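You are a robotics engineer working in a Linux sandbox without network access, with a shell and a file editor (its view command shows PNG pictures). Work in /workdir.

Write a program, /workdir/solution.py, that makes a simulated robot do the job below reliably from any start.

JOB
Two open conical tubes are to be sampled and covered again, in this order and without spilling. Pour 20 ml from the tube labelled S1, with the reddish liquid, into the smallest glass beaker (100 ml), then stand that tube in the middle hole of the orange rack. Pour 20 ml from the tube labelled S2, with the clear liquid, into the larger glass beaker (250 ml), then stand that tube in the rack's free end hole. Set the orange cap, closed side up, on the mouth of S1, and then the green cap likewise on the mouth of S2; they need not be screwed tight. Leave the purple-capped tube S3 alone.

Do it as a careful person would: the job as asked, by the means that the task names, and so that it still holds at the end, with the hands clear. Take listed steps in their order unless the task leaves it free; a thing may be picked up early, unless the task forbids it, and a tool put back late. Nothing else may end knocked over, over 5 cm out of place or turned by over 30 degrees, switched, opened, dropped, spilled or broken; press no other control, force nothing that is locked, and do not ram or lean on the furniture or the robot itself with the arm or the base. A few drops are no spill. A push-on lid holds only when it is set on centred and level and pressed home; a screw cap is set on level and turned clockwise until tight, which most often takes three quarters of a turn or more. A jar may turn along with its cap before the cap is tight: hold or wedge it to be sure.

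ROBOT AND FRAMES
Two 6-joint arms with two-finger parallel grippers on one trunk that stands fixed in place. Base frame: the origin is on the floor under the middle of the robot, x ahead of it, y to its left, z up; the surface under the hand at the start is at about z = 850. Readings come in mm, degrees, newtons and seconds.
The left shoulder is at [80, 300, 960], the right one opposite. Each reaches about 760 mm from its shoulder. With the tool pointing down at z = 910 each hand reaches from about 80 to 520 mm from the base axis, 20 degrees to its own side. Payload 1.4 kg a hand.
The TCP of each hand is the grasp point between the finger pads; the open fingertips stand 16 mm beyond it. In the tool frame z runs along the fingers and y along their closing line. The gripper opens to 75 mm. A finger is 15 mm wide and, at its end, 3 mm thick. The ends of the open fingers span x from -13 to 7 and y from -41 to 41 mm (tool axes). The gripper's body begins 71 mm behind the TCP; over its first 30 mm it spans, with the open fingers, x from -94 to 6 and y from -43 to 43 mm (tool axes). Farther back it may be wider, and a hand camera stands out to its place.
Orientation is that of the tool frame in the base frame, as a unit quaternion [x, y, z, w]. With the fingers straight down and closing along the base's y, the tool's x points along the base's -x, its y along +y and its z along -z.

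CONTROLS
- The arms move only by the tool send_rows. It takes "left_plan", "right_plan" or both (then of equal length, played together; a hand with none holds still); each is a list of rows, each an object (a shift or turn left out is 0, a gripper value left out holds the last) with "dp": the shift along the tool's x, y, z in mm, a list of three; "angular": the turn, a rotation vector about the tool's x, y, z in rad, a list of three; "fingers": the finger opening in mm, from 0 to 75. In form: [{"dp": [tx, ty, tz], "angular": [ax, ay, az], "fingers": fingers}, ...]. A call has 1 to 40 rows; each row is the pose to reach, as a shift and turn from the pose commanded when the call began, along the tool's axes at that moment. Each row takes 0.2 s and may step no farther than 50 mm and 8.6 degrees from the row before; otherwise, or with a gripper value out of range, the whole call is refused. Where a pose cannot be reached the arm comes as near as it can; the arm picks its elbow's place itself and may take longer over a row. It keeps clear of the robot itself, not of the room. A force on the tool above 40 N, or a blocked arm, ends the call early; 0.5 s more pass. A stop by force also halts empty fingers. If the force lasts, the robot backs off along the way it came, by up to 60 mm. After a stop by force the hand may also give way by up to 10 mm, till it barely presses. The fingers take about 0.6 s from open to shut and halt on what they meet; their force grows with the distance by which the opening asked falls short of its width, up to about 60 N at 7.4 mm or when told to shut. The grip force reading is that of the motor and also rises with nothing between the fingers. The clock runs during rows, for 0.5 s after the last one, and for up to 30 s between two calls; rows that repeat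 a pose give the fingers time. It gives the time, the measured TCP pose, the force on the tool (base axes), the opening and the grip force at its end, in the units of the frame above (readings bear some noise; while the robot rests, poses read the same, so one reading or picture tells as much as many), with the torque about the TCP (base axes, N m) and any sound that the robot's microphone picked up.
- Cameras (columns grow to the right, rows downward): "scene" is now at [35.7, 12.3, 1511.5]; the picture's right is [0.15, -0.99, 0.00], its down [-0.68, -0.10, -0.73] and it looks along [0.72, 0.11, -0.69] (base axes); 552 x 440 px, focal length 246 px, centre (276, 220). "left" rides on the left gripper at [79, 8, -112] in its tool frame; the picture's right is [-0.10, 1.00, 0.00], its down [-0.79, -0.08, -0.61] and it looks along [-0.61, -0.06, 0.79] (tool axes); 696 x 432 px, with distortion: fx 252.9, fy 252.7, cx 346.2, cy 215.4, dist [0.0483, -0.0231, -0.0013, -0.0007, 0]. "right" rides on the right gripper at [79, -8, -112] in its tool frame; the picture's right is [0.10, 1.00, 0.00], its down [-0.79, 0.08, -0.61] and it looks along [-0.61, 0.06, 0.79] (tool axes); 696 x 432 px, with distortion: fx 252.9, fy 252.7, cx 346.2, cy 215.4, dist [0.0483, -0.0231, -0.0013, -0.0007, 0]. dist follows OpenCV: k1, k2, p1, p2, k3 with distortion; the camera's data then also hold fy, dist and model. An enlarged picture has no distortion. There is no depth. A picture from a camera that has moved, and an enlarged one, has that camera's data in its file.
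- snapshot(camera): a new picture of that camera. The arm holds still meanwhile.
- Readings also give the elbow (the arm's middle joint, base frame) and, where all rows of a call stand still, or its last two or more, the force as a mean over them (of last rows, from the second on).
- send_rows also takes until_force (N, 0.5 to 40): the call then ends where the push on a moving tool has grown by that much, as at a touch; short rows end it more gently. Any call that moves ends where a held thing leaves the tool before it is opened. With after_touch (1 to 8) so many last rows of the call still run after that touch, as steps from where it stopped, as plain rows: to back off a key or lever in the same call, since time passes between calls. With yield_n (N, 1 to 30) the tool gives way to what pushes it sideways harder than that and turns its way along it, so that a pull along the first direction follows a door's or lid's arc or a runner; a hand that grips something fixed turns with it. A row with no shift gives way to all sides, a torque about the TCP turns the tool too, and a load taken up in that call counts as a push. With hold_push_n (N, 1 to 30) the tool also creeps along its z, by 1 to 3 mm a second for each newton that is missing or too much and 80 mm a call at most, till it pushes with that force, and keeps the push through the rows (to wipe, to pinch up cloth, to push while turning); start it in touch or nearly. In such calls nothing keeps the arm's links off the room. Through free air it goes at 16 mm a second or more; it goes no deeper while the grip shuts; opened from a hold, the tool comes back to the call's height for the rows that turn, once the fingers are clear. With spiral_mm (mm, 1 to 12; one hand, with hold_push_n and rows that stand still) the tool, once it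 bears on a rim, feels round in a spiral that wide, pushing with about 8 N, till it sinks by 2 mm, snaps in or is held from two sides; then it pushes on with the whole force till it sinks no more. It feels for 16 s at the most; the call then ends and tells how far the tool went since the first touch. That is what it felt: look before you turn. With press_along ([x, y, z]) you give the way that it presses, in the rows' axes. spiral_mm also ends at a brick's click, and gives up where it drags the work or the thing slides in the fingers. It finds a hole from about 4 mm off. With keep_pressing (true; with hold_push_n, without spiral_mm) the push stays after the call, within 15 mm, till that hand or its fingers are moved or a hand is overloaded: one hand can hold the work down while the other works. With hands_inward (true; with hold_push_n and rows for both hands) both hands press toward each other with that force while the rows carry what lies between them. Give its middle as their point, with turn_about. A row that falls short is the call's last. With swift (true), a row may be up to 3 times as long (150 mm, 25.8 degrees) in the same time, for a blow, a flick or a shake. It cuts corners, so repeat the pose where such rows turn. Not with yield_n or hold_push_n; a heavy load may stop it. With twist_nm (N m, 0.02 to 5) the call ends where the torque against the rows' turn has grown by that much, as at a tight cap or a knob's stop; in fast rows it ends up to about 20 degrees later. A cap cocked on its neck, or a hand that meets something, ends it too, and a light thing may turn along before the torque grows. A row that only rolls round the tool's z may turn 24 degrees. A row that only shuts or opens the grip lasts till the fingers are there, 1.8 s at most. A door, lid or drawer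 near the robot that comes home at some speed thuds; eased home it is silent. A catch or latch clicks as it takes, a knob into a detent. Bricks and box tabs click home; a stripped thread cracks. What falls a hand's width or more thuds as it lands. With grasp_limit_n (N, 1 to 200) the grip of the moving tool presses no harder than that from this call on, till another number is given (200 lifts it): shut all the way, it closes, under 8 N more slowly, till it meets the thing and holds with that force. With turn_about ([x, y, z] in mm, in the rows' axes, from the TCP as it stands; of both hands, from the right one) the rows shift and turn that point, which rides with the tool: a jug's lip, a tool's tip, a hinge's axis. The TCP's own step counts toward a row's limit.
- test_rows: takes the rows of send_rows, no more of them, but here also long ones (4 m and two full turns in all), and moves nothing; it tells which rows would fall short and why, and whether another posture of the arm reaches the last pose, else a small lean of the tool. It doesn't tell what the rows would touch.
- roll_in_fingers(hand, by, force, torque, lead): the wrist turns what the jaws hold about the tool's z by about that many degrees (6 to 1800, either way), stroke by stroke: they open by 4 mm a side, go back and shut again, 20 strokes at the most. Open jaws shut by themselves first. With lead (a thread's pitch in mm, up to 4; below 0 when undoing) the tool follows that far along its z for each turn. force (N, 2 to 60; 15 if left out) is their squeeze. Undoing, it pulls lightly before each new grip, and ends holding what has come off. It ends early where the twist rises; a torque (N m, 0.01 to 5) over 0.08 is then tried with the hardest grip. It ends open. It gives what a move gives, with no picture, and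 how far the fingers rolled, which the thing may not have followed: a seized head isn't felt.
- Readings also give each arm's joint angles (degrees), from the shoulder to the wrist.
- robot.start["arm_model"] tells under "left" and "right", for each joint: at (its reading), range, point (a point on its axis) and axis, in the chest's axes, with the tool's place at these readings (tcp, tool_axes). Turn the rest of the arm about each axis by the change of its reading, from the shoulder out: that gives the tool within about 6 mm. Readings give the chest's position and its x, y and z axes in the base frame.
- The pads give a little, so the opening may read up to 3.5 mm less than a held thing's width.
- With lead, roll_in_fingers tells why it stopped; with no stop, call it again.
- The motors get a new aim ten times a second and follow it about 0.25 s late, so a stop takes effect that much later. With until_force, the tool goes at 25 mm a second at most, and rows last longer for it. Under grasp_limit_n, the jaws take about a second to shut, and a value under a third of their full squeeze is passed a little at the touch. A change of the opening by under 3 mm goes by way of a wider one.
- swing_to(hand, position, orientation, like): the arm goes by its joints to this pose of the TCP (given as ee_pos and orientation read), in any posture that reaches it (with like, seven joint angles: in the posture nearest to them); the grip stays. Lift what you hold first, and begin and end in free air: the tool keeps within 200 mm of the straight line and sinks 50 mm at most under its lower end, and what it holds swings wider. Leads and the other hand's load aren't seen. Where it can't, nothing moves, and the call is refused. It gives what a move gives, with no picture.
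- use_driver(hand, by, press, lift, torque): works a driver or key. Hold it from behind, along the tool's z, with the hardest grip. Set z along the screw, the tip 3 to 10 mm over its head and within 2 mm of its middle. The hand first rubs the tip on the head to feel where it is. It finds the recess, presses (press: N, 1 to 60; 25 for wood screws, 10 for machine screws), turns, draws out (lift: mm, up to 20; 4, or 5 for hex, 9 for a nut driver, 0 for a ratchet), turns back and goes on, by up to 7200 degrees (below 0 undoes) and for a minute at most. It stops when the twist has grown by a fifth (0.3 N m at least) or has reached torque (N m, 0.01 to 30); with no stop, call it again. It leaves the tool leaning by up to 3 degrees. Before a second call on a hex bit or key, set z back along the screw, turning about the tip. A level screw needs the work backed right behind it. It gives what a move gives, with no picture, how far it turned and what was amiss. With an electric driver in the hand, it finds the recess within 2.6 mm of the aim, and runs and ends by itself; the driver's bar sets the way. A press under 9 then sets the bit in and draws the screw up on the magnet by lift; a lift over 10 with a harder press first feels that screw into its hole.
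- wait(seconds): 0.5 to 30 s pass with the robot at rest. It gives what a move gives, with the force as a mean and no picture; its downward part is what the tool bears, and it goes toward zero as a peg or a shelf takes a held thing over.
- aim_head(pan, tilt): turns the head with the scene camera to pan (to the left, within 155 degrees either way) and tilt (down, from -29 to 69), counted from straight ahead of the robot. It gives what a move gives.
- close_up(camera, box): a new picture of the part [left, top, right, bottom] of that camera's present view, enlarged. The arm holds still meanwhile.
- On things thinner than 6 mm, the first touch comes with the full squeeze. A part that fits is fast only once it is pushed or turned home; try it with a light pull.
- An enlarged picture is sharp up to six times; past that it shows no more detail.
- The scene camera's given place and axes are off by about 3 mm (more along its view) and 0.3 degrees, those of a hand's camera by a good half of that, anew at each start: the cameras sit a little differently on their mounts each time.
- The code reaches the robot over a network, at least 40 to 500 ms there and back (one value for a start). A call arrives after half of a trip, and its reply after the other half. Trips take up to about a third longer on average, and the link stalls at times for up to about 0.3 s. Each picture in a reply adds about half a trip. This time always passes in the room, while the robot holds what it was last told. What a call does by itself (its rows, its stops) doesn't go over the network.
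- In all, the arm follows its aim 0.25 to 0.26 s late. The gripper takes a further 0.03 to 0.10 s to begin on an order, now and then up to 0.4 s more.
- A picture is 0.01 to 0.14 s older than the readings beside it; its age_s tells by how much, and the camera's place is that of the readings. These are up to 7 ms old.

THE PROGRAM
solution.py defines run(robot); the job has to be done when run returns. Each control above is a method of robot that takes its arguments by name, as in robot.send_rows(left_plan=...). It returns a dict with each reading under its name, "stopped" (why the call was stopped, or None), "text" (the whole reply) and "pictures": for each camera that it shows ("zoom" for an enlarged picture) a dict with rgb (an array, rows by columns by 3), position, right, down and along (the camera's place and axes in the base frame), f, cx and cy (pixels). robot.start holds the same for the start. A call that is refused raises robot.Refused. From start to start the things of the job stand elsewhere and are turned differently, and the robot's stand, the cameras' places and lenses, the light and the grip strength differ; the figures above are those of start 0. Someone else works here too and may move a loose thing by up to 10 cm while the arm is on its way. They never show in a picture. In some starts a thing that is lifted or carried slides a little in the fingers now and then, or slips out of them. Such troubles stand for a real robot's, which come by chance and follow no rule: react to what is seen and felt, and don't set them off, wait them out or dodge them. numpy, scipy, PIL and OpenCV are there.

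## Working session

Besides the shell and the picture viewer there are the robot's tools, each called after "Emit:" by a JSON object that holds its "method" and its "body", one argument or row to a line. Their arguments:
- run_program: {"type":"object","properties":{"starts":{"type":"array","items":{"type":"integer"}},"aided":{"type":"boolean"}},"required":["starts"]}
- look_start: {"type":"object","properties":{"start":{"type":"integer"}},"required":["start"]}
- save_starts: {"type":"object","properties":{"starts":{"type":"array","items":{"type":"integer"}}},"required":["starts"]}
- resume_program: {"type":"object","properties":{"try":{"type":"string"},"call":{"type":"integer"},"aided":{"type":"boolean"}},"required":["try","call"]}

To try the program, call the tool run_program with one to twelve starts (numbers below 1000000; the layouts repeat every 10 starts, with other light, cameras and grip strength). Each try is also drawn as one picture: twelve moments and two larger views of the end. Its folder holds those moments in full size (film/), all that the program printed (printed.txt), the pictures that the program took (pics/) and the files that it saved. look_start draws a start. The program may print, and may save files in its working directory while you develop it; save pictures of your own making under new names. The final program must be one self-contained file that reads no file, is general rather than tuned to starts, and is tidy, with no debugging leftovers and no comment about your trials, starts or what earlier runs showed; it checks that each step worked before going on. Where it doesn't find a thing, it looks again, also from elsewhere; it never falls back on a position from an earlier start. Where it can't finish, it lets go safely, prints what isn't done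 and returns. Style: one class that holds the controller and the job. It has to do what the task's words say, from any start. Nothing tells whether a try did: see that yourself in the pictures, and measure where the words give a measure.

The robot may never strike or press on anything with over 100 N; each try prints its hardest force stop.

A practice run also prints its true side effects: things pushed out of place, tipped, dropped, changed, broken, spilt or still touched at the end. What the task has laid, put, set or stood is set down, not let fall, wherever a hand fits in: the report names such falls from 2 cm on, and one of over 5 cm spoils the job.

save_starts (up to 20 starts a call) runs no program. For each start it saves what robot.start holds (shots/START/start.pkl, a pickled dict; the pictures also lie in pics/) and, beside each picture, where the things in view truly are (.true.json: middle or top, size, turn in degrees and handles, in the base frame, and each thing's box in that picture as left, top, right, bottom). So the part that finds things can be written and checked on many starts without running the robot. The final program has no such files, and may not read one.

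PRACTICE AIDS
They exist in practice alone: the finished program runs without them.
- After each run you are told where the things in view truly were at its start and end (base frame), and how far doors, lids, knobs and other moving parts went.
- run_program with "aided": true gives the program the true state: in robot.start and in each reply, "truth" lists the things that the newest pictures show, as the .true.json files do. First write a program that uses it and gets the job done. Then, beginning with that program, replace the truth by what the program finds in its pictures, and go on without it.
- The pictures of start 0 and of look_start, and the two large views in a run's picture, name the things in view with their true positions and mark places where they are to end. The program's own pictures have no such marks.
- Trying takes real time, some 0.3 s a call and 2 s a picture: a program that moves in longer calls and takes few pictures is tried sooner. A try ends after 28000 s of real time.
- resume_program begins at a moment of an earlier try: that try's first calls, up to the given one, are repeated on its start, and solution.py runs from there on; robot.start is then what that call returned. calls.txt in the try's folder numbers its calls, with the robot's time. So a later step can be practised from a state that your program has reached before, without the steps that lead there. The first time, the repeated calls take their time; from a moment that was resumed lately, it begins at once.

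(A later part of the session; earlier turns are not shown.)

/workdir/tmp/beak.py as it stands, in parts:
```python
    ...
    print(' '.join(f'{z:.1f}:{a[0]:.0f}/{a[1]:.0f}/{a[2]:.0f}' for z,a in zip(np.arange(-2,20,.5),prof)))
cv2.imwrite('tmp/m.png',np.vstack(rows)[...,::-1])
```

Emit:
{"method": "run_program", "body": {
  "starts": [130,131,132,133,134,135,136,137,138,139]
}}

```text
start 130: the program ran to its end; ended at 637 s after 412 calls; force stops 0; side effects: none; picture: runs/047_start130/film.png
truly, at the start (base frame, mm): sample tube middle [608.0, -211.0, 906.0], turned -131.0 degrees; beaker middle [658.0, -113.0, 886.0], turned 34.0 degrees; tube rack hole 3 top [430.0, -50.0, 854.0], turned -90.0 degrees; sample tube middle [548.0, 138.0, 906.0], turned -178.0 degrees; beaker middle [541.0, 11.0, 898.0], turned -131.0 degrees; tube rack hole 1 top [430.0, 34.0, 854.0], turned -90.0 degrees; tube cap middle [460.0, 130.0, 856.0], turned -90.0 degrees; tube cap middle [480.0, 200.0, 856.0], turned -90.0 degrees; sample tube middle [430.0, -134.0, 910.0], turned -90.0 degrees; tube cap middle [430.0, -134.0, 964.0], turned -90.0 degrees; tube rack middle [430.0, -50.0, 877.0], turned -90.0 degrees; tip drawer middle [575.0, 450.0, 716.0], slid to 0.0 (shut 0.0, open 380.0); sponge middle [750.0, -290.0, 866.0]; lab cleaner bottle trigger middle [743.0, -395.0, 1030.0], turned to -0.0 degrees (shut 0.0, open 20.0); pipette stand middle [740.0, 450.0, 959.0], turned -90.0 degrees; hand pipette middle [740.0, 450.0, 985.0], turned -90.0 degrees
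truly, at the end (base frame, mm): sample tube middle [435.0, -48.0, 910.0], turned -115.0 degrees; beaker middle [658.0, -113.0, 886.0], turned 34.0 degrees; tube rack hole 3 top [435.0, -50.0, 854.0], turned -91.0 degrees; sample tube middle [435.0, 34.0, 910.0], turned 166.0 degrees; beaker middle [541.0, 11.0, 898.0], turned -130.0 degrees; tube rack hole 1 top [436.0, 34.0, 854.0], turned -91.0 degrees; tube cap middle [435.0, -48.0, 968.0], turned -58.0 degrees; tube cap middle [435.0, 34.0, 968.0], turned -112.0 degrees; tube cap middle [433.0, -134.0, 964.0], turned -91.0 degrees; sample tube middle [433.0, -134.0, 910.0], turned -91.0 degrees; tube rack middle [435.0, -50.0, 877.0], turned -91.0 degrees; lab cleaner bottle trigger middle [743.0, -395.0, 1030.0], turned to -0.0 degrees (shut 0.0, open 20.0); pipette plunger middle [740.0, 450.0, 1096.0], slid to -0.0 (shut 0.0, open 14.0); hand pipette middle [740.0, 450.0, 985.0], turned -90.0 degrees; tip drawer middle [575.0, 450.0, 716.0], slid to 0.0 (shut 0.0, open 380.0); pipette stand middle [740.0, 450.0, 959.0], turned -90.0 degrees
truly, parts that move: tip drawer slides from 0 (shut) to 380 (open) mm: 0 at the start, 0 to 0 on the way, 0 at the end; lab cleaner bottle trigger turns from 0 (shut) to 20 (open) degrees: -0 at the start, -0 to -0 on the way, -0 at the end; dial turns from 0 (shut) to 355 (open) degrees: 0 at the start, 0 to 0 on the way, 0 at the end; pipette plunger slides from 0 (shut) to 14 (open) mm: -0 at the start, -0 to -0 on the way, -0 at the end; heater dial turns from 0 (shut) to 140 (open) degrees: 0 at the start, 0 to 0 on the way, 0 at the end; heater switch turns from 0 (shut) to 24 (open) degrees: -0 at the start, -0 to -0 on the way, -0 at the end; balance switch turns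 from 0 (shut) to 24 (open) degrees: -0 at the start, -0 to -0 on the way, -0 at the end; vortex speed dial turns from 0 (shut) to 120 (open) degrees: 0 at the start, 0 to 0 on the way, 0 at the end
20.6 ml of S1 are in the small beaker.
19.2 ml of S2 are in the large beaker.
Both tubes are sampled, in the rack and covered.

start 131: the program ran to its end; ended at 815 s after 422 calls; force stops 0; side effects: none; picture: runs/047_start131/film.png
truly, at the start (base frame, mm): sample tube middle [504.0, -146.0, 906.0], turned -13.0 degrees; beaker middle [588.0, -86.0, 886.0], turned -41.0 degrees; tube rack hole 3 top [430.0, 0.0, 854.0], turned -90.0 degrees; sample tube middle [623.0, 158.0, 906.0], turned 54.0 degrees; beaker middle [555.0, 37.0, 898.0], turned 23.0 degrees; tube rack hole 1 top [430.0, 84.0, 854.0], turned -90.0 degrees; tube cap middle [460.0, 180.0, 856.0], turned -90.0 degrees; tube cap middle [480.0, 250.0, 856.0], turned -90.0 degrees; sample tube middle [430.0, -84.0, 910.0], turned -90.0 degrees; tube cap middle [430.0, -84.0, 964.0], turned -90.0 degrees; tube rack middle [430.0, 0.0, 877.0], turned -90.0 degrees; tip drawer middle [575.0, 500.0, 716.0], slid to 0.0 (shut 0.0, open 380.0); sponge middle [750.0, -240.0, 866.0]; lab cleaner bottle trigger middle [743.0, -345.0, 1030.0], turned to -0.0 degrees (shut 0.0, open 20.0); lab cleaner bottle middle [770.0, -360.0, 962.0], turned -30.0 degrees; pipette stand middle [740.0, 500.0, 959.0], turned -90.0 degrees
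truly, at the end (base frame, mm): sample tube middle [434.0, 2.0, 910.0], turned -65.0 degrees; beaker middle [588.0, -86.0, 886.0], turned -41.0 degrees; tube rack hole 3 top [435.0, 0.0, 854.0], turned -91.0 degrees; sample tube middle [436.0, 85.0, 910.0], turned 44.0 degrees; beaker middle [555.0, 37.0, 898.0], turned 23.0 degrees; tube rack hole 1 top [437.0, 84.0, 854.0], turned -91.0 degrees; tube cap middle [434.0, 2.0, 968.0], turned -61.0 degrees; tube cap middle [436.0, 85.0, 968.0], turned -113.0 degrees; tube cap middle [433.0, -84.0, 964.0], turned -91.0 degrees; sample tube middle [433.0, -84.0, 910.0], turned -91.0 degrees; tube rack middle [435.0, 0.0, 877.0], turned -91.0 degrees; lab cleaner bottle trigger middle [743.0, -345.0, 1030.0], turned to -0.0 degrees (shut 0.0, open 20.0); pipette plunger middle [740.0, 500.0, 1096.0], slid to -0.0 (shut 0.0, open 14.0); hand pipette middle [740.0, 500.0, 985.0], turned -90.0 degrees; tip drawer middle [575.0, 500.0, 716.0], slid to 0.0 (shut 0.0, open 380.0)
truly, parts that move: tip drawer slides from 0 (shut) to 380 (open) mm: 0 at the start, 0 to 0 on the way, 0 at the end; lab cleaner bottle trigger turns from 0 (shut) to 20 (open) degrees: -0 at the start, -0 to -0 on the way, -0 at the end; dial turns from 0 (shut) to 355 (open) degrees: 0 at the start, 0 to 0 on the way, 0 at the end; pipette plunger slides from 0 (shut) to 14 (open) mm: -0 at the start, -0 to -0 on the way, -0 at the end; vortex switch turns from 0 (shut) to 24 (open) degrees: -0 at the start, -0 to -0 on the way, -0 at the end; vortex speed dial turns from 0 (shut) to 120 (open) degrees: 0 at the start, 0 to 0 on the way, 0 at the end; heater switch turns from 0 (shut) to 24 (open) degrees: -0 at the start, -0 to -0 on the way,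 -0 at the end; tube drawer slides from 0 (shut) to 380 (open) mm: 0 at the start, 0 to 0 on the way, 0 at the end
19.0 ml of S1 are in the small beaker.
19.3 ml of S2 are in the large beaker.
Both tubes are sampled, in the rack and covered.

start 132: the program ran to its end; ended at 701 s after 399 calls; force stops 0; side effects: none; picture: runs/047_start132/film.png
truly, at the start (base frame, mm): sample tube middle [599.0, -274.0, 906.0], turned -150.0 degrees; beaker middle [618.0, -115.0, 886.0], turned 157.0 degrees; sample tube middle [463.0, 99.0, 906.0], turned 27.0 degrees; beaker middle [489.0, 10.0, 898.0], turned -69.0 degrees; tube rack hole 1 top [380.0, 34.0, 854.0], turned -90.0 degrees; tube cap middle [410.0, 130.0, 856.0], turned -90.0 degrees; tube cap middle [430.0, 200.0, 856.0], turned -90.0 degrees; sample tube middle [380.0, -134.0, 910.0], turned -90.0 degrees; tube cap middle [380.0, -134.0, 964.0], turned -90.0 degrees; tube rack middle [380.0, -50.0, 877.0], turned -90.0 degrees; tip drawer middle [525.0, 450.0, 716.0], slid to 0.0 (shut 0.0, open 380.0); sponge middle [700.0, -290.0, 866.0]; pipette stand middle [690.0, 450.0, 959.0], turned -90.0 degrees; lab cleaner bottle trigger middle [693.0, -395.0, 1030.0], turned to -0.0 degrees (shut 0.0, open 20.0); hand pipette middle [690.0, 450.0, 985.0], turned -90.0 degrees; dial middle [730.0, -180.0, 898.0], turned to 0.0 degrees (shut 0.0, open 355.0)
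truly, at the end (base frame, mm): sample tube middle [383.0, -53.0, 910.0], turned -126.0 degrees; beaker middle [618.0, -115.0, 886.0], turned 157.0 degrees; tube rack hole 3 top [385.0, -54.0, 854.0], turned -91.0 degrees; sample tube middle [385.0, 30.0, 911.0], turned 34.0 degrees; beaker middle [489.0, 10.0, 898.0], turned -69.0 degrees; tube rack hole 1 top [386.0, 30.0, 854.0], turned -91.0 degrees; tube cap middle [383.0, -53.0, 968.0], turned -78.0 degrees; tube cap middle [385.0, 30.0, 969.0], turned -115.0 degrees; tube cap middle [383.0, -138.0, 964.0], turned -91.0 degrees; sample tube middle [383.0, -138.0, 910.0], turned -91.0 degrees; tube rack middle [385.0, -54.0, 877.0], turned -91.0 degrees; lab cleaner bottle trigger middle [693.0, -395.0, 1030.0], turned to -0.0 degrees (shut 0.0, open 20.0); pipette plunger middle [690.0, 450.0, 1096.0], slid to -0.0 (shut 0.0, open 14.0); hand pipette middle [690.0, 450.0, 985.0], turned -90.0 degrees; pipette stand middle [690.0, 450.0, 959.0], turned -90.0 degrees; tip drawer middle [525.0, 450.0, 716.0], slid to 0.0 (shut 0.0, open 380.0)
truly, parts that move: tip drawer slides from 0 (shut) to 380 (open) mm: 0 at the start, 0 to 0 on the way, 0 at the end; lab cleaner bottle trigger turns from 0 (shut) to 20 (open) degrees: -0 at the start, -0 to -0 on the way, -0 at the end; dial turns from 0 (shut) to 355 (open) degrees: 0 at the start, 0 to 0 on the way, 0 at the end; pipette plunger slides from 0 (shut) to 14 (open) mm: -0 at the start, -0 to -0 on the way, -0 at the end; balance switch turns from 0 (shut) to 24 (open) degrees: -0 at the start, -0 to -0 on the way, -0 at the end; heater switch turns from 0 (shut) to 24 (open) degrees: -0 at the start, -0 to -0 on the way, -0 at the end; heater dial turns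 from 0 (shut) to 140 (open) degrees: 0 at the start, 0 to 0 on the way, 0 at the end
18.9 ml of S1 are in the small beaker.
19.4 ml of S2 are in the large beaker.
Both tubes are sampled, in the rack and covered.

start 133: the program ran to its end; ended at 630 s after 408 calls; force stops 0; side effects: none; picture: runs/047_start133/film.png
truly, at the start (base frame, mm): sample tube middle [509.0, -277.0, 906.0], turned 148.0 degrees; beaker middle [666.0, -135.0, 886.0], turned 155.0 degrees; tube rack hole 3 top [430.0, -50.0, 854.0], turned -90.0 degrees; sample tube middle [594.0, 124.0, 906.0], turned 96.0 degrees; beaker middle [563.0, 28.0, 898.0], turned 140.0 degrees; tube rack hole 1 top [430.0, 34.0, 854.0], turned -90.0 degrees; tube cap middle [460.0, 130.0, 856.0], turned -90.0 degrees; tube cap middle [480.0, 200.0, 856.0], turned -90.0 degrees; sample tube middle [430.0, -134.0, 910.0], turned -90.0 degrees; tube cap middle [430.0, -134.0, 964.0], turned -90.0 degrees; tube rack middle [430.0, -50.0, 877.0], turned -90.0 degrees; tip drawer middle [575.0, 450.0, 716.0], slid to 0.0 (shut 0.0, open 380.0); pipette stand middle [740.0, 450.0, 959.0], turned -90.0 degrees; hand pipette middle [740.0, 450.0, 985.0], turned -90.0 degrees; tube drawer middle [571.0, 450.0, 539.0], slid to 0.0 (shut 0.0, open 380.0); sponge middle [750.0, -290.0, 866.0]
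truly, at the end (base frame, mm): sample tube middle [430.0, -52.0, 910.0], turned 163.0 degrees; beaker middle [666.0, -135.0, 886.0], turned 155.0 degrees; tube rack hole 3 top [433.0, -52.0, 854.0], turned -91.0 degrees; sample tube middle [433.0, 33.0, 910.0], turned 120.0 degrees; beaker middle [563.0, 28.0, 898.0], turned 140.0 degrees; tube rack hole 1 top [434.0, 32.0, 854.0], turned -91.0 degrees; tube cap middle [430.0, -52.0, 968.0], turned -62.0 degrees; tube cap middle [433.0, 33.0, 968.0], turned -114.0 degrees; tube cap middle [431.0, -135.0, 964.0], turned -91.0 degrees; sample tube middle [431.0, -135.0, 910.0], turned -91.0 degrees; tube rack middle [433.0, -52.0, 877.0], turned -91.0 degrees; lab cleaner bottle trigger middle [743.0, -395.0, 1030.0], turned to -0.0 degrees (shut 0.0, open 20.0); pipette plunger middle [740.0, 450.0, 1096.0], slid to -0.0 (shut 0.0, open 14.0); hand pipette middle [740.0, 450.0, 985.0], turned -90.0 degrees; tip drawer middle [575.0, 450.0, 716.0], slid to 0.0 (shut 0.0, open 380.0); pipette stand middle [740.0, 450.0, 959.0], turned -90.0 degrees
truly, parts that move: tip drawer slides from 0 (shut) to 380 (open) mm: 0 at the start, 0 to 0 on the way, 0 at the end; tube drawer slides from 0 (shut) to 380 (open) mm: 0 at the start, 0 to 0 on the way, 0 at the end; lab cleaner bottle trigger turns from 0 (shut) to 20 (open) degrees: -0 at the start, -0 to -0 on the way, -0 at the end; pipette plunger slides from 0 (shut) to 14 (open) mm: -0 at the start, -0 to -0 on the way, -0 at the end; dial turns from 0 (shut) to 355 (open) degrees: 0 at the start, 0 to 0 on the way, 0 at the end; heater dial turns from 0 (shut) to 140 (open) degrees: 0 at the start, 0 to 0 on the way, 0 at the end; vortex speed dial turns from 0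 (shut) to 120 (open) degrees: 0 at the start, 0 to 0 on the way, 0 at the end; heater switch turns from 0 (shut) to 24 (open) degrees: -0 at the start, -0 to -0 on the way, -0 at the end
20.7 ml of S1 are in the small beaker.
20.1 ml of S2 are in the large beaker.
Both tubes are sampled, in the rack and covered.

start 134: the program ran to its end; ended at 584 s after 375 calls; force stops 0; side effects: none; picture: runs/047_start134/film.png
truly, at the start (base frame, mm): sample tube middle [563.0, -251.0, 906.0], turned -30.0 degrees; beaker middle [461.0, -235.0, 886.0], turned 64.0 degrees; tube rack hole 3 top [380.0, -50.0, 854.0], turned -90.0 degrees; sample tube middle [496.0, 83.0, 906.0], turned -119.0 degrees; beaker middle [542.0, -28.0, 898.0], turned -7.0 degrees; tube rack hole 1 top [380.0, 34.0, 854.0], turned -90.0 degrees; tube cap middle [410.0, 130.0, 856.0], turned -90.0 degrees; tube cap middle [430.0, 200.0, 856.0], turned -90.0 degrees; sample tube middle [380.0, -134.0, 910.0], turned -90.0 degrees; tube cap middle [380.0, -134.0, 964.0], turned -90.0 degrees; tube rack middle [380.0, -50.0, 877.0], turned -90.0 degrees; tip drawer middle [525.0, 450.0, 716.0], slid to 0.0 (shut 0.0, open 380.0); pipette stand middle [690.0, 450.0, 959.0], turned -90.0 degrees; hand pipette middle [690.0, 450.0, 985.0], turned -90.0 degrees; sponge middle [700.0, -290.0, 866.0]; tube drawer middle [521.0, 450.0, 539.0], slid to 0.0 (shut 0.0, open 380.0)
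truly, at the end (base frame, mm): sample tube middle [384.0, -51.0, 910.0], turned -29.0 degrees; beaker middle [461.0, -235.0, 886.0], turned 64.0 degrees; tube rack hole 3 top [385.0, -53.0, 854.0], turned -91.0 degrees; sample tube middle [385.0, 32.0, 910.0], turned -136.0 degrees; beaker middle [542.0, -28.0, 898.0], turned -7.0 degrees; tube rack hole 1 top [387.0, 31.0, 854.0], turned -91.0 degrees; tube cap middle [384.0, -51.0, 968.0], turned -71.0 degrees; tube cap middle [385.0, 32.0, 968.0], turned -115.0 degrees; tube cap middle [383.0, -137.0, 964.0], turned -91.0 degrees; sample tube middle [383.0, -137.0, 910.0], turned -91.0 degrees; tube rack middle [385.0, -53.0, 877.0], turned -91.0 degrees; lab cleaner bottle trigger middle [693.0, -395.0, 1030.0], turned to -0.0 degrees (shut 0.0, open 20.0); pipette plunger middle [690.0, 450.0, 1096.0], slid to -0.0 (shut 0.0, open 14.0); hand pipette middle [690.0, 450.0, 985.0], turned -90.0 degrees; pipette stand middle [690.0, 450.0, 959.0], turned -90.0 degrees; tip drawer middle [525.0, 450.0, 716.0], slid to 0.0 (shut 0.0, open 380.0)
truly, parts that move: tip drawer slides from 0 (shut) to 380 (open) mm: 0 at the start, 0 to 0 on the way, 0 at the end; tube drawer slides from 0 (shut) to 380 (open) mm: 0 at the start, 0 to 0 on the way, 0 at the end; lab cleaner bottle trigger turns from 0 (shut) to 20 (open) degrees: -0 at the start, -0 to -0 on the way, -0 at the end; dial turns from 0 (shut) to 355 (open) degrees: 0 at the start, 0 to 0 on the way, 0 at the end; pipette plunger slides from 0 (shut) to 14 (open) mm: -0 at the start, -0 to -0 on the way, -0 at the end; vortex speed dial turns from 0 (shut) to 120 (open) degrees: 0 at the start, 0 to 0 on the way, 0 at the end; heater switch turns from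 0 (shut) to 24 (open) degrees: -0 at the start, -0 to -0 on the way, -0 at the end
19.3 ml of S1 are in the small beaker.
19.5 ml of S2 are in the large beaker.
Both tubes are sampled, in the rack and covered.

start 135: the program ran to its end; ended at 693 s after 387 calls; force stops 0; side effects: none; picture: runs/047_start135/film.png
truly, at the start (base frame, mm): sample tube middle [488.0, -225.0, 906.0], turned 49.0 degrees; beaker middle [651.0, -93.0, 886.0], turned 39.0 degrees; tube rack hole 3 top [430.0, 50.0, 854.0], turned -90.0 degrees; sample tube middle [642.0, 151.0, 906.0], turned -173.0 degrees; beaker middle [546.0, 86.0, 898.0], turned 39.0 degrees; tube rack hole 1 top [430.0, 134.0, 854.0], turned -90.0 degrees; tube cap middle [460.0, 230.0, 856.0], turned -90.0 degrees; tube cap middle [480.0, 300.0, 856.0], turned -90.0 degrees; tube rack middle [430.0, 50.0, 877.0], turned -90.0 degrees; sample tube middle [430.0, -34.0, 910.0], turned -90.0 degrees; tube cap middle [430.0, -34.0, 964.0], turned -90.0 degrees; tip drawer middle [575.0, 550.0, 716.0], slid to 0.0 (shut 0.0, open 380.0); pipette stand middle [740.0, 550.0, 959.0], turned -90.0 degrees; hand pipette middle [740.0, 550.0, 985.0], turned -90.0 degrees
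truly, at the end (base frame, mm): sample tube middle [435.0, 51.0, 910.0], turned 52.0 degrees; beaker middle [651.0, -93.0, 886.0], turned 39.0 degrees; tube rack hole 3 top [436.0, 50.0, 854.0], turned -91.0 degrees; sample tube middle [438.0, 133.0, 910.0], turned -127.0 degrees; beaker middle [546.0, 86.0, 898.0], turned 39.0 degrees; tube rack hole 1 top [437.0, 134.0, 854.0], turned -91.0 degrees; tube cap middle [435.0, 51.0, 968.0], turned -63.0 degrees; tube cap middle [438.0, 133.0, 968.0], turned -124.0 degrees; tube cap middle [434.0, -34.0, 964.0], turned -91.0 degrees; tube rack middle [436.0, 50.0, 877.0], turned -91.0 degrees; sample tube middle [434.0, -34.0, 910.0], turned -91.0 degrees; lab cleaner bottle trigger middle [743.0, -295.0, 1030.0], turned to -0.0 degrees (shut 0.0, open 20.0); lab cleaner bottle middle [770.0, -310.0, 962.0], turned -30.0 degrees; pipette plunger middle [740.0, 550.0, 1096.0], slid to -0.0 (shut 0.0, open 14.0); hand pipette middle [740.0, 550.0, 985.0], turned -90.0 degrees
truly, parts that move: tip drawer slides from 0 (shut) to 380 (open) mm: 0 at the start, 0 to 0 on the way, 0 at the end; lab cleaner bottle trigger turns from 0 (shut) to 20 (open) degrees: -0 at the start, -0 to -0 on the way, -0 at the end; pipette plunger slides from 0 (shut) to 14 (open) mm: -0 at the start, -0 to -0 on the way, -0 at the end; dial turns from 0 (shut) to 355 (open) degrees: 0 at the start, 0 to 0 on the way, 0 at the end; heater dial turns from 0 (shut) to 140 (open) degrees: 0 at the start, 0 to 0 on the way, 0 at the end; vortex switch turns from 0 (shut) to 24 (open) degrees: -0 at the start, -0 to -0 on the way, -0 at the end; vortex speed dial turns from 0 (shut) to 120 (open) degrees: 0 at the start, 0 to 0 on the way, 0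 at the end; heater switch turns from 0 (shut) to 24 (open) degrees: -0 at the start, -0 to -0 on the way, -0 at the end
19.8 ml of S1 are in the small beaker.
19.6 ml of S2 are in the large beaker.
Both tubes are sampled, in the rack and covered.

start 136: the program ran to its end; ended at 642 s after 401 calls; force stops 0; side effects: none; picture: runs/047_start136/film.png
truly, at the start (base frame, mm): sample tube middle [483.0, -123.0, 906.0], turned -26.0 degrees; beaker middle [631.0, -116.0, 886.0], turned -65.0 degrees; tube rack hole 3 top [430.0, 50.0, 854.0], turned -90.0 degrees; sample tube middle [530.0, 113.0, 906.0], turned 170.0 degrees; beaker middle [658.0, 185.0, 898.0], turned 34.0 degrees; tube rack hole 1 top [430.0, 134.0, 854.0], turned -90.0 degrees; tube cap middle [460.0, 230.0, 856.0], turned -90.0 degrees; tube cap middle [480.0, 300.0, 856.0], turned -90.0 degrees; tube rack middle [430.0, 50.0, 877.0], turned -90.0 degrees; sample tube middle [430.0, -34.0, 910.0], turned -90.0 degrees; tube cap middle [430.0, -34.0, 964.0], turned -90.0 degrees; tip drawer middle [575.0, 550.0, 716.0], slid to 0.0 (shut 0.0, open 380.0); sponge middle [750.0, -190.0, 866.0]; lab cleaner bottle trigger middle [743.0, -295.0, 1030.0], turned to -0.0 degrees (shut 0.0, open 20.0); lab cleaner bottle middle [770.0, -310.0, 962.0], turned -30.0 degrees; pipette stand middle [740.0, 550.0, 959.0], turned -90.0 degrees
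truly, at the end (base frame, mm): sample tube middle [434.0, 50.0, 910.0], turned -16.0 degrees; beaker middle [631.0, -116.0, 886.0], turned -65.0 degrees; tube rack hole 3 top [435.0, 48.0, 854.0], turned -91.0 degrees; sample tube middle [435.0, 132.0, 910.0], turned -174.0 degrees; beaker middle [658.0, 185.0, 898.0], turned 34.0 degrees; tube rack hole 1 top [437.0, 132.0, 854.0], turned -91.0 degrees; tube cap middle [434.0, 50.0, 968.0], turned -53.0 degrees; tube cap middle [435.0, 132.0, 968.0], turned -114.0 degrees; tube cap middle [433.0, -36.0, 964.0], turned -91.0 degrees; sample tube middle [433.0, -36.0, 910.0], turned -91.0 degrees; tube rack middle [435.0, 48.0, 877.0], turned -91.0 degrees; lab cleaner bottle trigger middle [743.0, -295.0, 1030.0], turned to -0.0 degrees (shut 0.0, open 20.0); lab cleaner bottle middle [770.0, -310.0, 962.0], turned -30.0 degrees; pipette plunger middle [740.0, 550.0, 1096.0], slid to -0.0 (shut 0.0, open 14.0); hand pipette middle [740.0, 550.0, 985.0], turned -90.0 degrees
truly, parts that move: tip drawer slides from 0 (shut) to 380 (open) mm: 0 at the start, 0 to 0 on the way, 0 at the end; lab cleaner bottle trigger turns from 0 (shut) to 20 (open) degrees: -0 at the start, -0 to -0 on the way, -0 at the end; dial turns from 0 (shut) to 355 (open) degrees: 0 at the start, 0 to 0 on the way, 0 at the end; pipette plunger slides from 0 (shut) to 14 (open) mm: -0 at the start, -0 to -0 on the way, -0 at the end; heater switch turns from 0 (shut) to 24 (open) degrees: -0 at the start, -0 to -0 on the way, -0 at the end; vortex switch turns from 0 (shut) to 24 (open) degrees: -0 at the start, -0 to -0 on the way, -0 at the end; vortex speed dial turns from 0 (shut) to 120 (open) degrees: 0 at the start, 0 to 0 on the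 way, 0 at the end; tube drawer slides from 0 (shut) to 380 (open) mm: 0 at the start, 0 to 0 on the way, 0 at the end
20.4 ml of S1 are in the small beaker.
19.7 ml of S2 are in the large beaker.
Both tubes are sampled, in the rack and covered.

start 137: the program ran to its end; ended at 880 s after 483 calls; force stops 0; side effects: none; picture: runs/047_start137/film.png
truly, at the start (base frame, mm): sample tube middle [531.0, -212.0, 906.0], turned 173.0 degrees; beaker middle [589.0, -108.0, 886.0], turned -177.0 degrees; tube rack hole 3 top [430.0, 0.0, 854.0], turned -90.0 degrees; sample tube middle [541.0, 204.0, 906.0], turned -24.0 degrees; beaker middle [651.0, 91.0, 898.0], turned -77.0 degrees; tube rack hole 1 top [430.0, 84.0, 854.0], turned -90.0 degrees; tube cap middle [460.0, 180.0, 856.0], turned -90.0 degrees; tube cap middle [480.0, 250.0, 856.0], turned -90.0 degrees; sample tube middle [430.0, -84.0, 910.0], turned -90.0 degrees; tube cap middle [430.0, -84.0, 964.0], turned -90.0 degrees; tube rack middle [430.0, 0.0, 877.0], turned -90.0 degrees; tip drawer middle [575.0, 500.0, 716.0], slid to 0.0 (shut 0.0, open 380.0); sponge middle [750.0, -240.0, 866.0]; lab cleaner bottle trigger middle [743.0, -345.0, 1030.0], turned to -0.0 degrees (shut 0.0, open 20.0); lab cleaner bottle middle [770.0, -360.0, 962.0], turned -30.0 degrees; pipette stand middle [740.0, 500.0, 959.0], turned -90.0 degrees
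truly, at the end (base frame, mm): sample tube middle [435.0, 0.0, 910.0], turned -172.0 degrees; beaker middle [589.0, -108.0, 886.0], turned -177.0 degrees; tube rack hole 3 top [436.0, -1.0, 854.0], turned -91.0 degrees; sample tube middle [437.0, 83.0, 910.0], turned -32.0 degrees; beaker middle [651.0, 91.0, 898.0], turned -77.0 degrees; tube rack hole 1 top [438.0, 83.0, 854.0], turned -91.0 degrees; tube cap middle [435.0, 0.0, 968.0], turned -61.0 degrees; tube cap middle [437.0, 83.0, 968.0], turned -113.0 degrees; tube cap middle [435.0, -85.0, 964.0], turned -91.0 degrees; sample tube middle [435.0, -85.0, 910.0], turned -91.0 degrees; tube rack middle [436.0, -1.0, 877.0], turned -91.0 degrees; lab cleaner bottle trigger middle [743.0, -345.0, 1030.0], turned to -0.0 degrees (shut 0.0, open 20.0); pipette plunger middle [740.0, 500.0, 1096.0], slid to -0.0 (shut 0.0, open 14.0); hand pipette middle [740.0, 500.0, 985.0], turned -90.0 degrees; tip drawer middle [575.0, 500.0, 716.0], slid to 0.0 (shut 0.0, open 380.0)
truly, parts that move: tip drawer slides from 0 (shut) to 380 (open) mm: 0 at the start, 0 to 0 on the way, 0 at the end; lab cleaner bottle trigger turns from 0 (shut) to 20 (open) degrees: -0 at the start, -0 to -0 on the way, -0 at the end; dial turns from 0 (shut) to 355 (open) degrees: 0 at the start, 0 to 0 on the way, 0 at the end; pipette plunger slides from 0 (shut) to 14 (open) mm: -0 at the start, -0 to -0 on the way, -0 at the end; vortex switch turns from 0 (shut) to 24 (open) degrees: -0 at the start, -0 to -0 on the way, -0 at the end; vortex speed dial turns from 0 (shut) to 120 (open) degrees: 0 at the start, 0 to 0 on the way, 0 at the end; tube drawer slides from 0 (shut) to 380 (open) mm: 0 at the start, 0 to 0 on the way, 0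 at the end
19.2 ml of S1 are in the small beaker.
20.1 ml of S2 are in the large beaker.
Once more, since the tube slides in the fingers.
Both tubes are sampled, in the rack and covered.

start 138: the program ran to its end; ended at 1148 s after 633 calls; force stops 0; side effects: none; picture: runs/047_start138/film.png
truly, at the start (base frame, mm): sample tube middle [606.0, -105.0, 906.0], turned -58.0 degrees; beaker middle [518.0, -110.0, 886.0], turned 108.0 degrees; tube rack hole 3 top [430.0, 50.0, 854.0], turned -90.0 degrees; sample tube middle [545.0, 182.0, 906.0], turned 98.0 degrees; beaker middle [537.0, 71.0, 898.0], turned 24.0 degrees; tube rack hole 1 top [430.0, 134.0, 854.0], turned -90.0 degrees; tube cap middle [460.0, 230.0, 856.0], turned -90.0 degrees; tube cap middle [480.0, 300.0, 856.0], turned -90.0 degrees; tube rack middle [430.0, 50.0, 877.0], turned -90.0 degrees; sample tube middle [430.0, -34.0, 910.0], turned -90.0 degrees; tube cap middle [430.0, -34.0, 964.0], turned -90.0 degrees; tip drawer middle [575.0, 550.0, 716.0], slid to 0.0 (shut 0.0, open 380.0); sponge middle [750.0, -190.0, 866.0]; lab cleaner bottle trigger middle [743.0, -295.0, 1030.0], turned to -0.0 degrees (shut 0.0, open 20.0); lab cleaner bottle middle [770.0, -310.0, 962.0], turned -30.0 degrees; pipette stand middle [740.0, 550.0, 959.0], turned -90.0 degrees
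truly, at the end (base frame, mm): sample tube middle [437.0, 52.0, 910.0], turned -56.0 degrees; beaker middle [518.0, -110.0, 886.0], turned 108.0 degrees; tube rack hole 3 top [438.0, 50.0, 854.0], turned -91.0 degrees; sample tube middle [438.0, 134.0, 910.0], turned 85.0 degrees; beaker middle [537.0, 71.0, 898.0], turned 24.0 degrees; tube rack hole 1 top [440.0, 134.0, 854.0], turned -91.0 degrees; tube cap middle [437.0, 52.0, 968.0], turned -56.0 degrees; tube cap middle [438.0, 134.0, 968.0], turned -115.0 degrees; tube cap middle [435.0, -34.0, 964.0], turned -91.0 degrees; tube rack middle [438.0, 50.0, 877.0], turned -91.0 degrees; sample tube middle [435.0, -34.0, 910.0], turned -91.0 degrees; lab cleaner bottle trigger middle [743.0, -295.0, 1030.0], turned to -0.0 degrees (shut 0.0, open 20.0); lab cleaner bottle middle [770.0, -310.0, 962.0], turned -30.0 degrees
truly, parts that move: tip drawer slides from 0 (shut) to 380 (open) mm: 0 at the start, 0 to 0 on the way, 0 at the end; lab cleaner bottle trigger turns from 0 (shut) to 20 (open) degrees: -0 at the start, -0 to -0 on the way, -0 at the end; dial turns from 0 (shut) to 355 (open) degrees: 0 at the start, 0 to 0 on the way, 0 at the end; vortex speed dial turns from 0 (shut) to 120 (open) degrees: 0 at the start, 0 to 0 on the way, 0 at the end; vortex switch turns from 0 (shut) to 24 (open) degrees: -0 at the start, -0 to -0 on the way, -0 at the end; pipette plunger slides from 0 (shut) to 14 (open) mm: -0 at the start, -0 to -0 on the way, -0 at the end; heater switch turns from 0 (shut) to 24 (open) degrees: -0 at the start, -0 to -0 on the way, -0 at the end; tube drawer slides from 0 (shut) to 380 (open) mm: 0 at the start, 0 to 0 on the way, 0 at the end
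18.9 ml of S1 are in the small beaker.
Once more, since the tube slides in the fingers.
Once more, since the tube slides in the fingers.
18.8 ml of S2 are in the large beaker.
Both tubes are sampled, in the rack and covered.

start 139: the program ran to its end; ended at 729 s after 419 calls; force stops 0; side effects: none; picture: runs/047_start139/film.png
truly, at the start (base frame, mm): sample tube middle [525.0, -283.0, 906.0], turned 69.0 degrees; beaker middle [481.0, -207.0, 886.0], turned -80.0 degrees; tube rack hole 3 top [430.0, 0.0, 854.0], turned -90.0 degrees; sample tube middle [636.0, 156.0, 906.0], turned 80.0 degrees; beaker middle [588.0, 59.0, 898.0], turned 151.0 degrees; tube rack hole 1 top [430.0, 84.0, 854.0], turned -90.0 degrees; tube cap middle [460.0, 180.0, 856.0], turned -90.0 degrees; tube cap middle [480.0, 250.0, 856.0], turned -90.0 degrees; tube rack middle [430.0, 0.0, 877.0], turned -90.0 degrees; tip drawer middle [575.0, 500.0, 716.0], slid to 0.0 (shut 0.0, open 380.0); sample tube middle [430.0, -84.0, 910.0], turned -90.0 degrees; tube cap middle [430.0, -84.0, 964.0], turned -90.0 degrees; pipette stand middle [740.0, 500.0, 959.0], turned -90.0 degrees; hand pipette middle [740.0, 500.0, 985.0], turned -90.0 degrees; tube drawer middle [571.0, 500.0, 539.0], slid to 0.0 (shut 0.0, open 380.0)
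truly, at the end (base frame, mm): sample tube middle [436.0, 1.0, 910.0], turned 123.0 degrees; beaker middle [481.0, -207.0, 886.0], turned -80.0 degrees; tube rack hole 3 top [437.0, -1.0, 854.0], turned -91.0 degrees; sample tube middle [438.0, 85.0, 910.0], turned 96.0 degrees; beaker middle [588.0, 59.0, 898.0], turned 151.0 degrees; tube rack hole 1 top [439.0, 83.0, 854.0], turned -91.0 degrees; tube cap middle [436.0, 1.0, 968.0], turned -60.0 degrees; tube cap middle [438.0, 85.0, 968.0], turned -113.0 degrees; tube cap middle [435.0, -85.0, 964.0], turned -91.0 degrees; sample tube middle [435.0, -85.0, 910.0], turned -91.0 degrees; lab cleaner bottle trigger middle [743.0, -345.0, 1030.0], turned to -0.0 degrees (shut 0.0, open 20.0); tube rack middle [437.0, -1.0, 877.0], turned -91.0 degrees; pipette plunger middle [740.0, 500.0, 1096.0], slid to -0.0 (shut 0.0, open 14.0); hand pipette middle [740.0, 500.0, 985.0], turned -90.0 degrees; tip drawer middle [575.0, 500.0, 716.0], slid to 0.0 (shut 0.0, open 380.0); lab cleaner bottle middle [770.0, -360.0, 962.0], turned -30.0 degrees
truly, parts that move: tip drawer slides from 0 (shut) to 380 (open) mm: 0 at the start, 0 to 0 on the way, 0 at the end; tube drawer slides from 0 (shut) to 380 (open) mm: 0 at the start, 0 to 0 on the way, 0 at the end; lab cleaner bottle trigger turns from 0 (shut) to 20 (open) degrees: -0 at the start, -0 to -0 on the way, -0 at the end; pipette plunger slides from 0 (shut) to 14 (open) mm: -0 at the start, -0 to -0 on the way, -0 at the end; dial turns from 0 (shut) to 355 (open) degrees: 0 at the start, 0 to 0 on the way, 0 at the end; vortex switch turns from 0 (shut) to 24 (open) degrees: -0 at the start, -0 to -0 on the way, -0 at the end; vortex speed dial turns from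 0 (shut) to 120 (open) degrees: 0 at the start, 0 to 0 on the way, 0 at the end; heater switch turns from 0 (shut) to 24 (open) degrees: -0 at the start, -0 to -0 on the way, -0 at the end
19.5 ml of S1 are in the small beaker.
19.4 ml of S2 are in the large beaker.
Both tubes are sampled, in the rack and covered.
```

```bash
cd /workdir; cmp solution.py old/solution_045.py; ls runs/047_start132/pics | tail -12; ls runs/047_start132/film; python3 - <<'E'
import glob,cv2,numpy as np,json
tiles=[]
for s in range(130,140):
    z=[f for f in sorted(glob.glob(f'runs/047_start{s}/pics/*zoom*.png'))]
    hand=[f for f in z if cv2.imread(f).shape[1]==696] if 0 else [f for f in z[-12:] if cv2.imread(f).shape[1]==696]
    row=[]
    for f in (hand[-1],hand[-4]):
        im=cv2.imread(f)[::-1,::-1][:,150:546]; im=np.ascontiguousarray(cv2.resize(im,None,fx=.72,fy=.72,interpolation=cv2.INTER_AREA)); cv2.putText(im,str(s),(4,18),0,.6,(0,0,255),2); row.append(im)
    tiles.append(np.vstack(row))
cv2.imwrite('tmp/m.png',np.vstack([np.hstack(tiles[:5]),np.hstack(tiles[5:])]))
E
```

```text
434_zoom.json
434_zoom.png
437_zoom.json
437_zoom.png
440_left.json
440_left.png
441_zoom.json
441_zoom.png
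443_right.json
443_right.png
444_zoom.json
444_zoom.png
00_0s.png
01_26s.png
02_70s.png
03_93s.png
04_124s.png
05_158s.png
06_226s.png
07_283s.png
08_360s.png
09_452s.png
10_624s.png
11_701s.png
```

View /workdir/tmp/m.png

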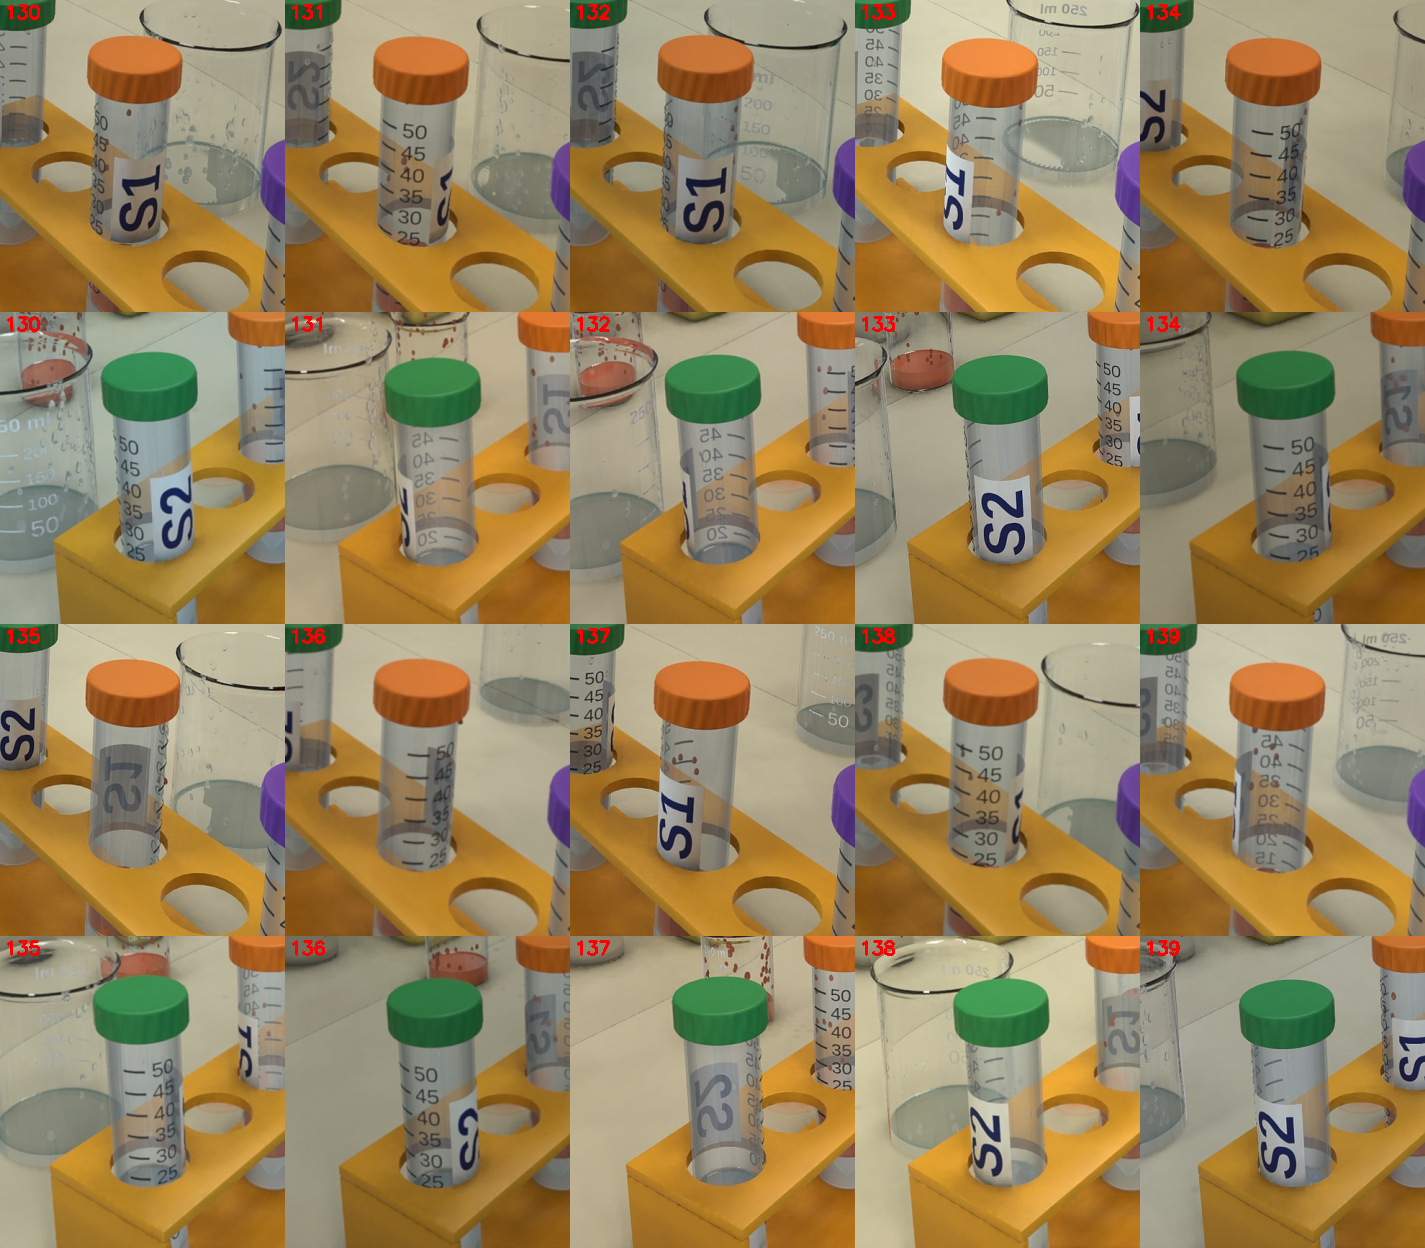

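View /workdir/runs/047_start138/film.png

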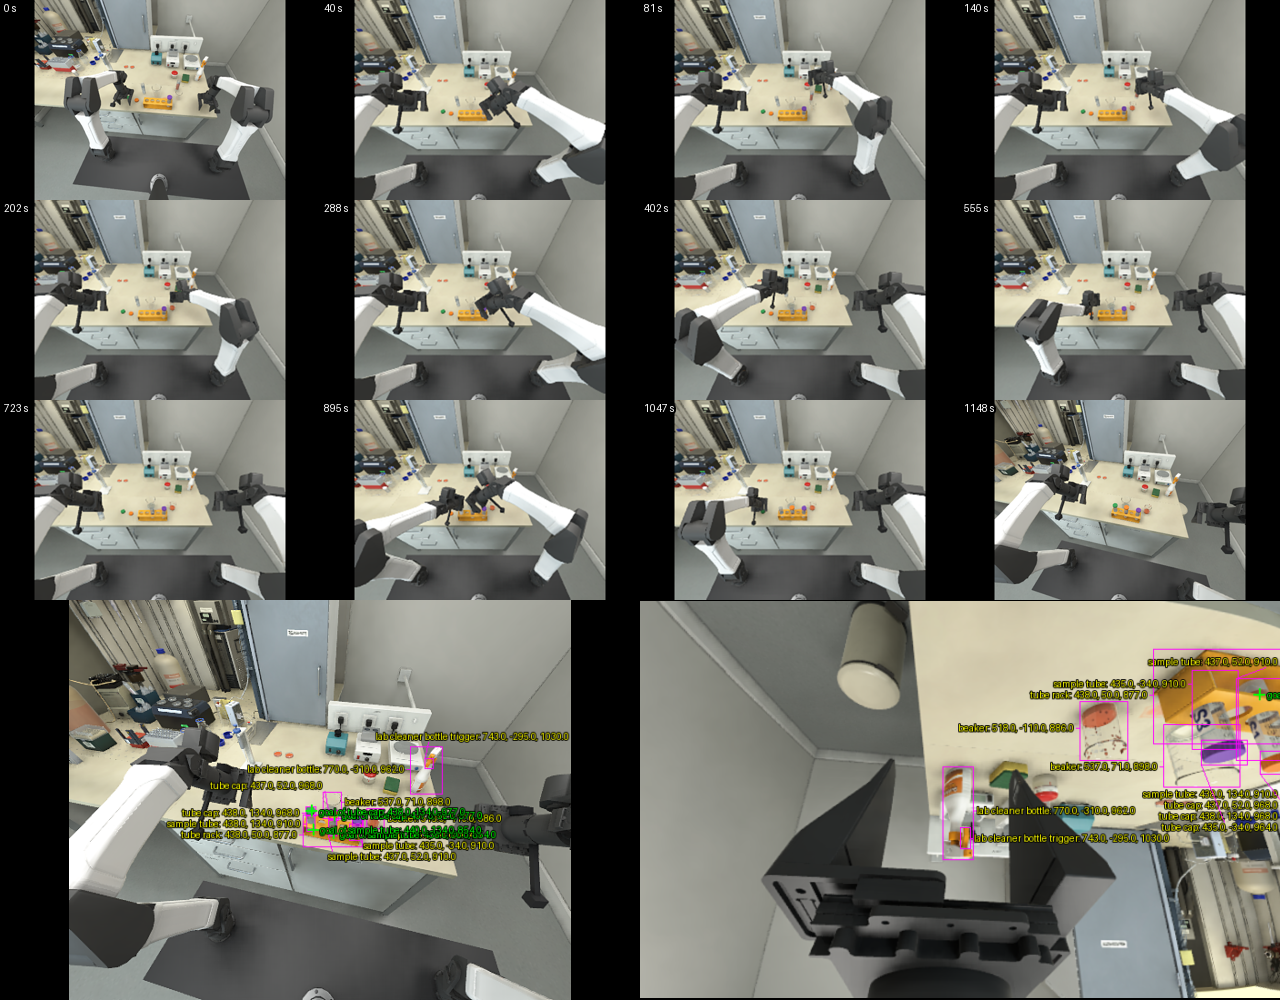

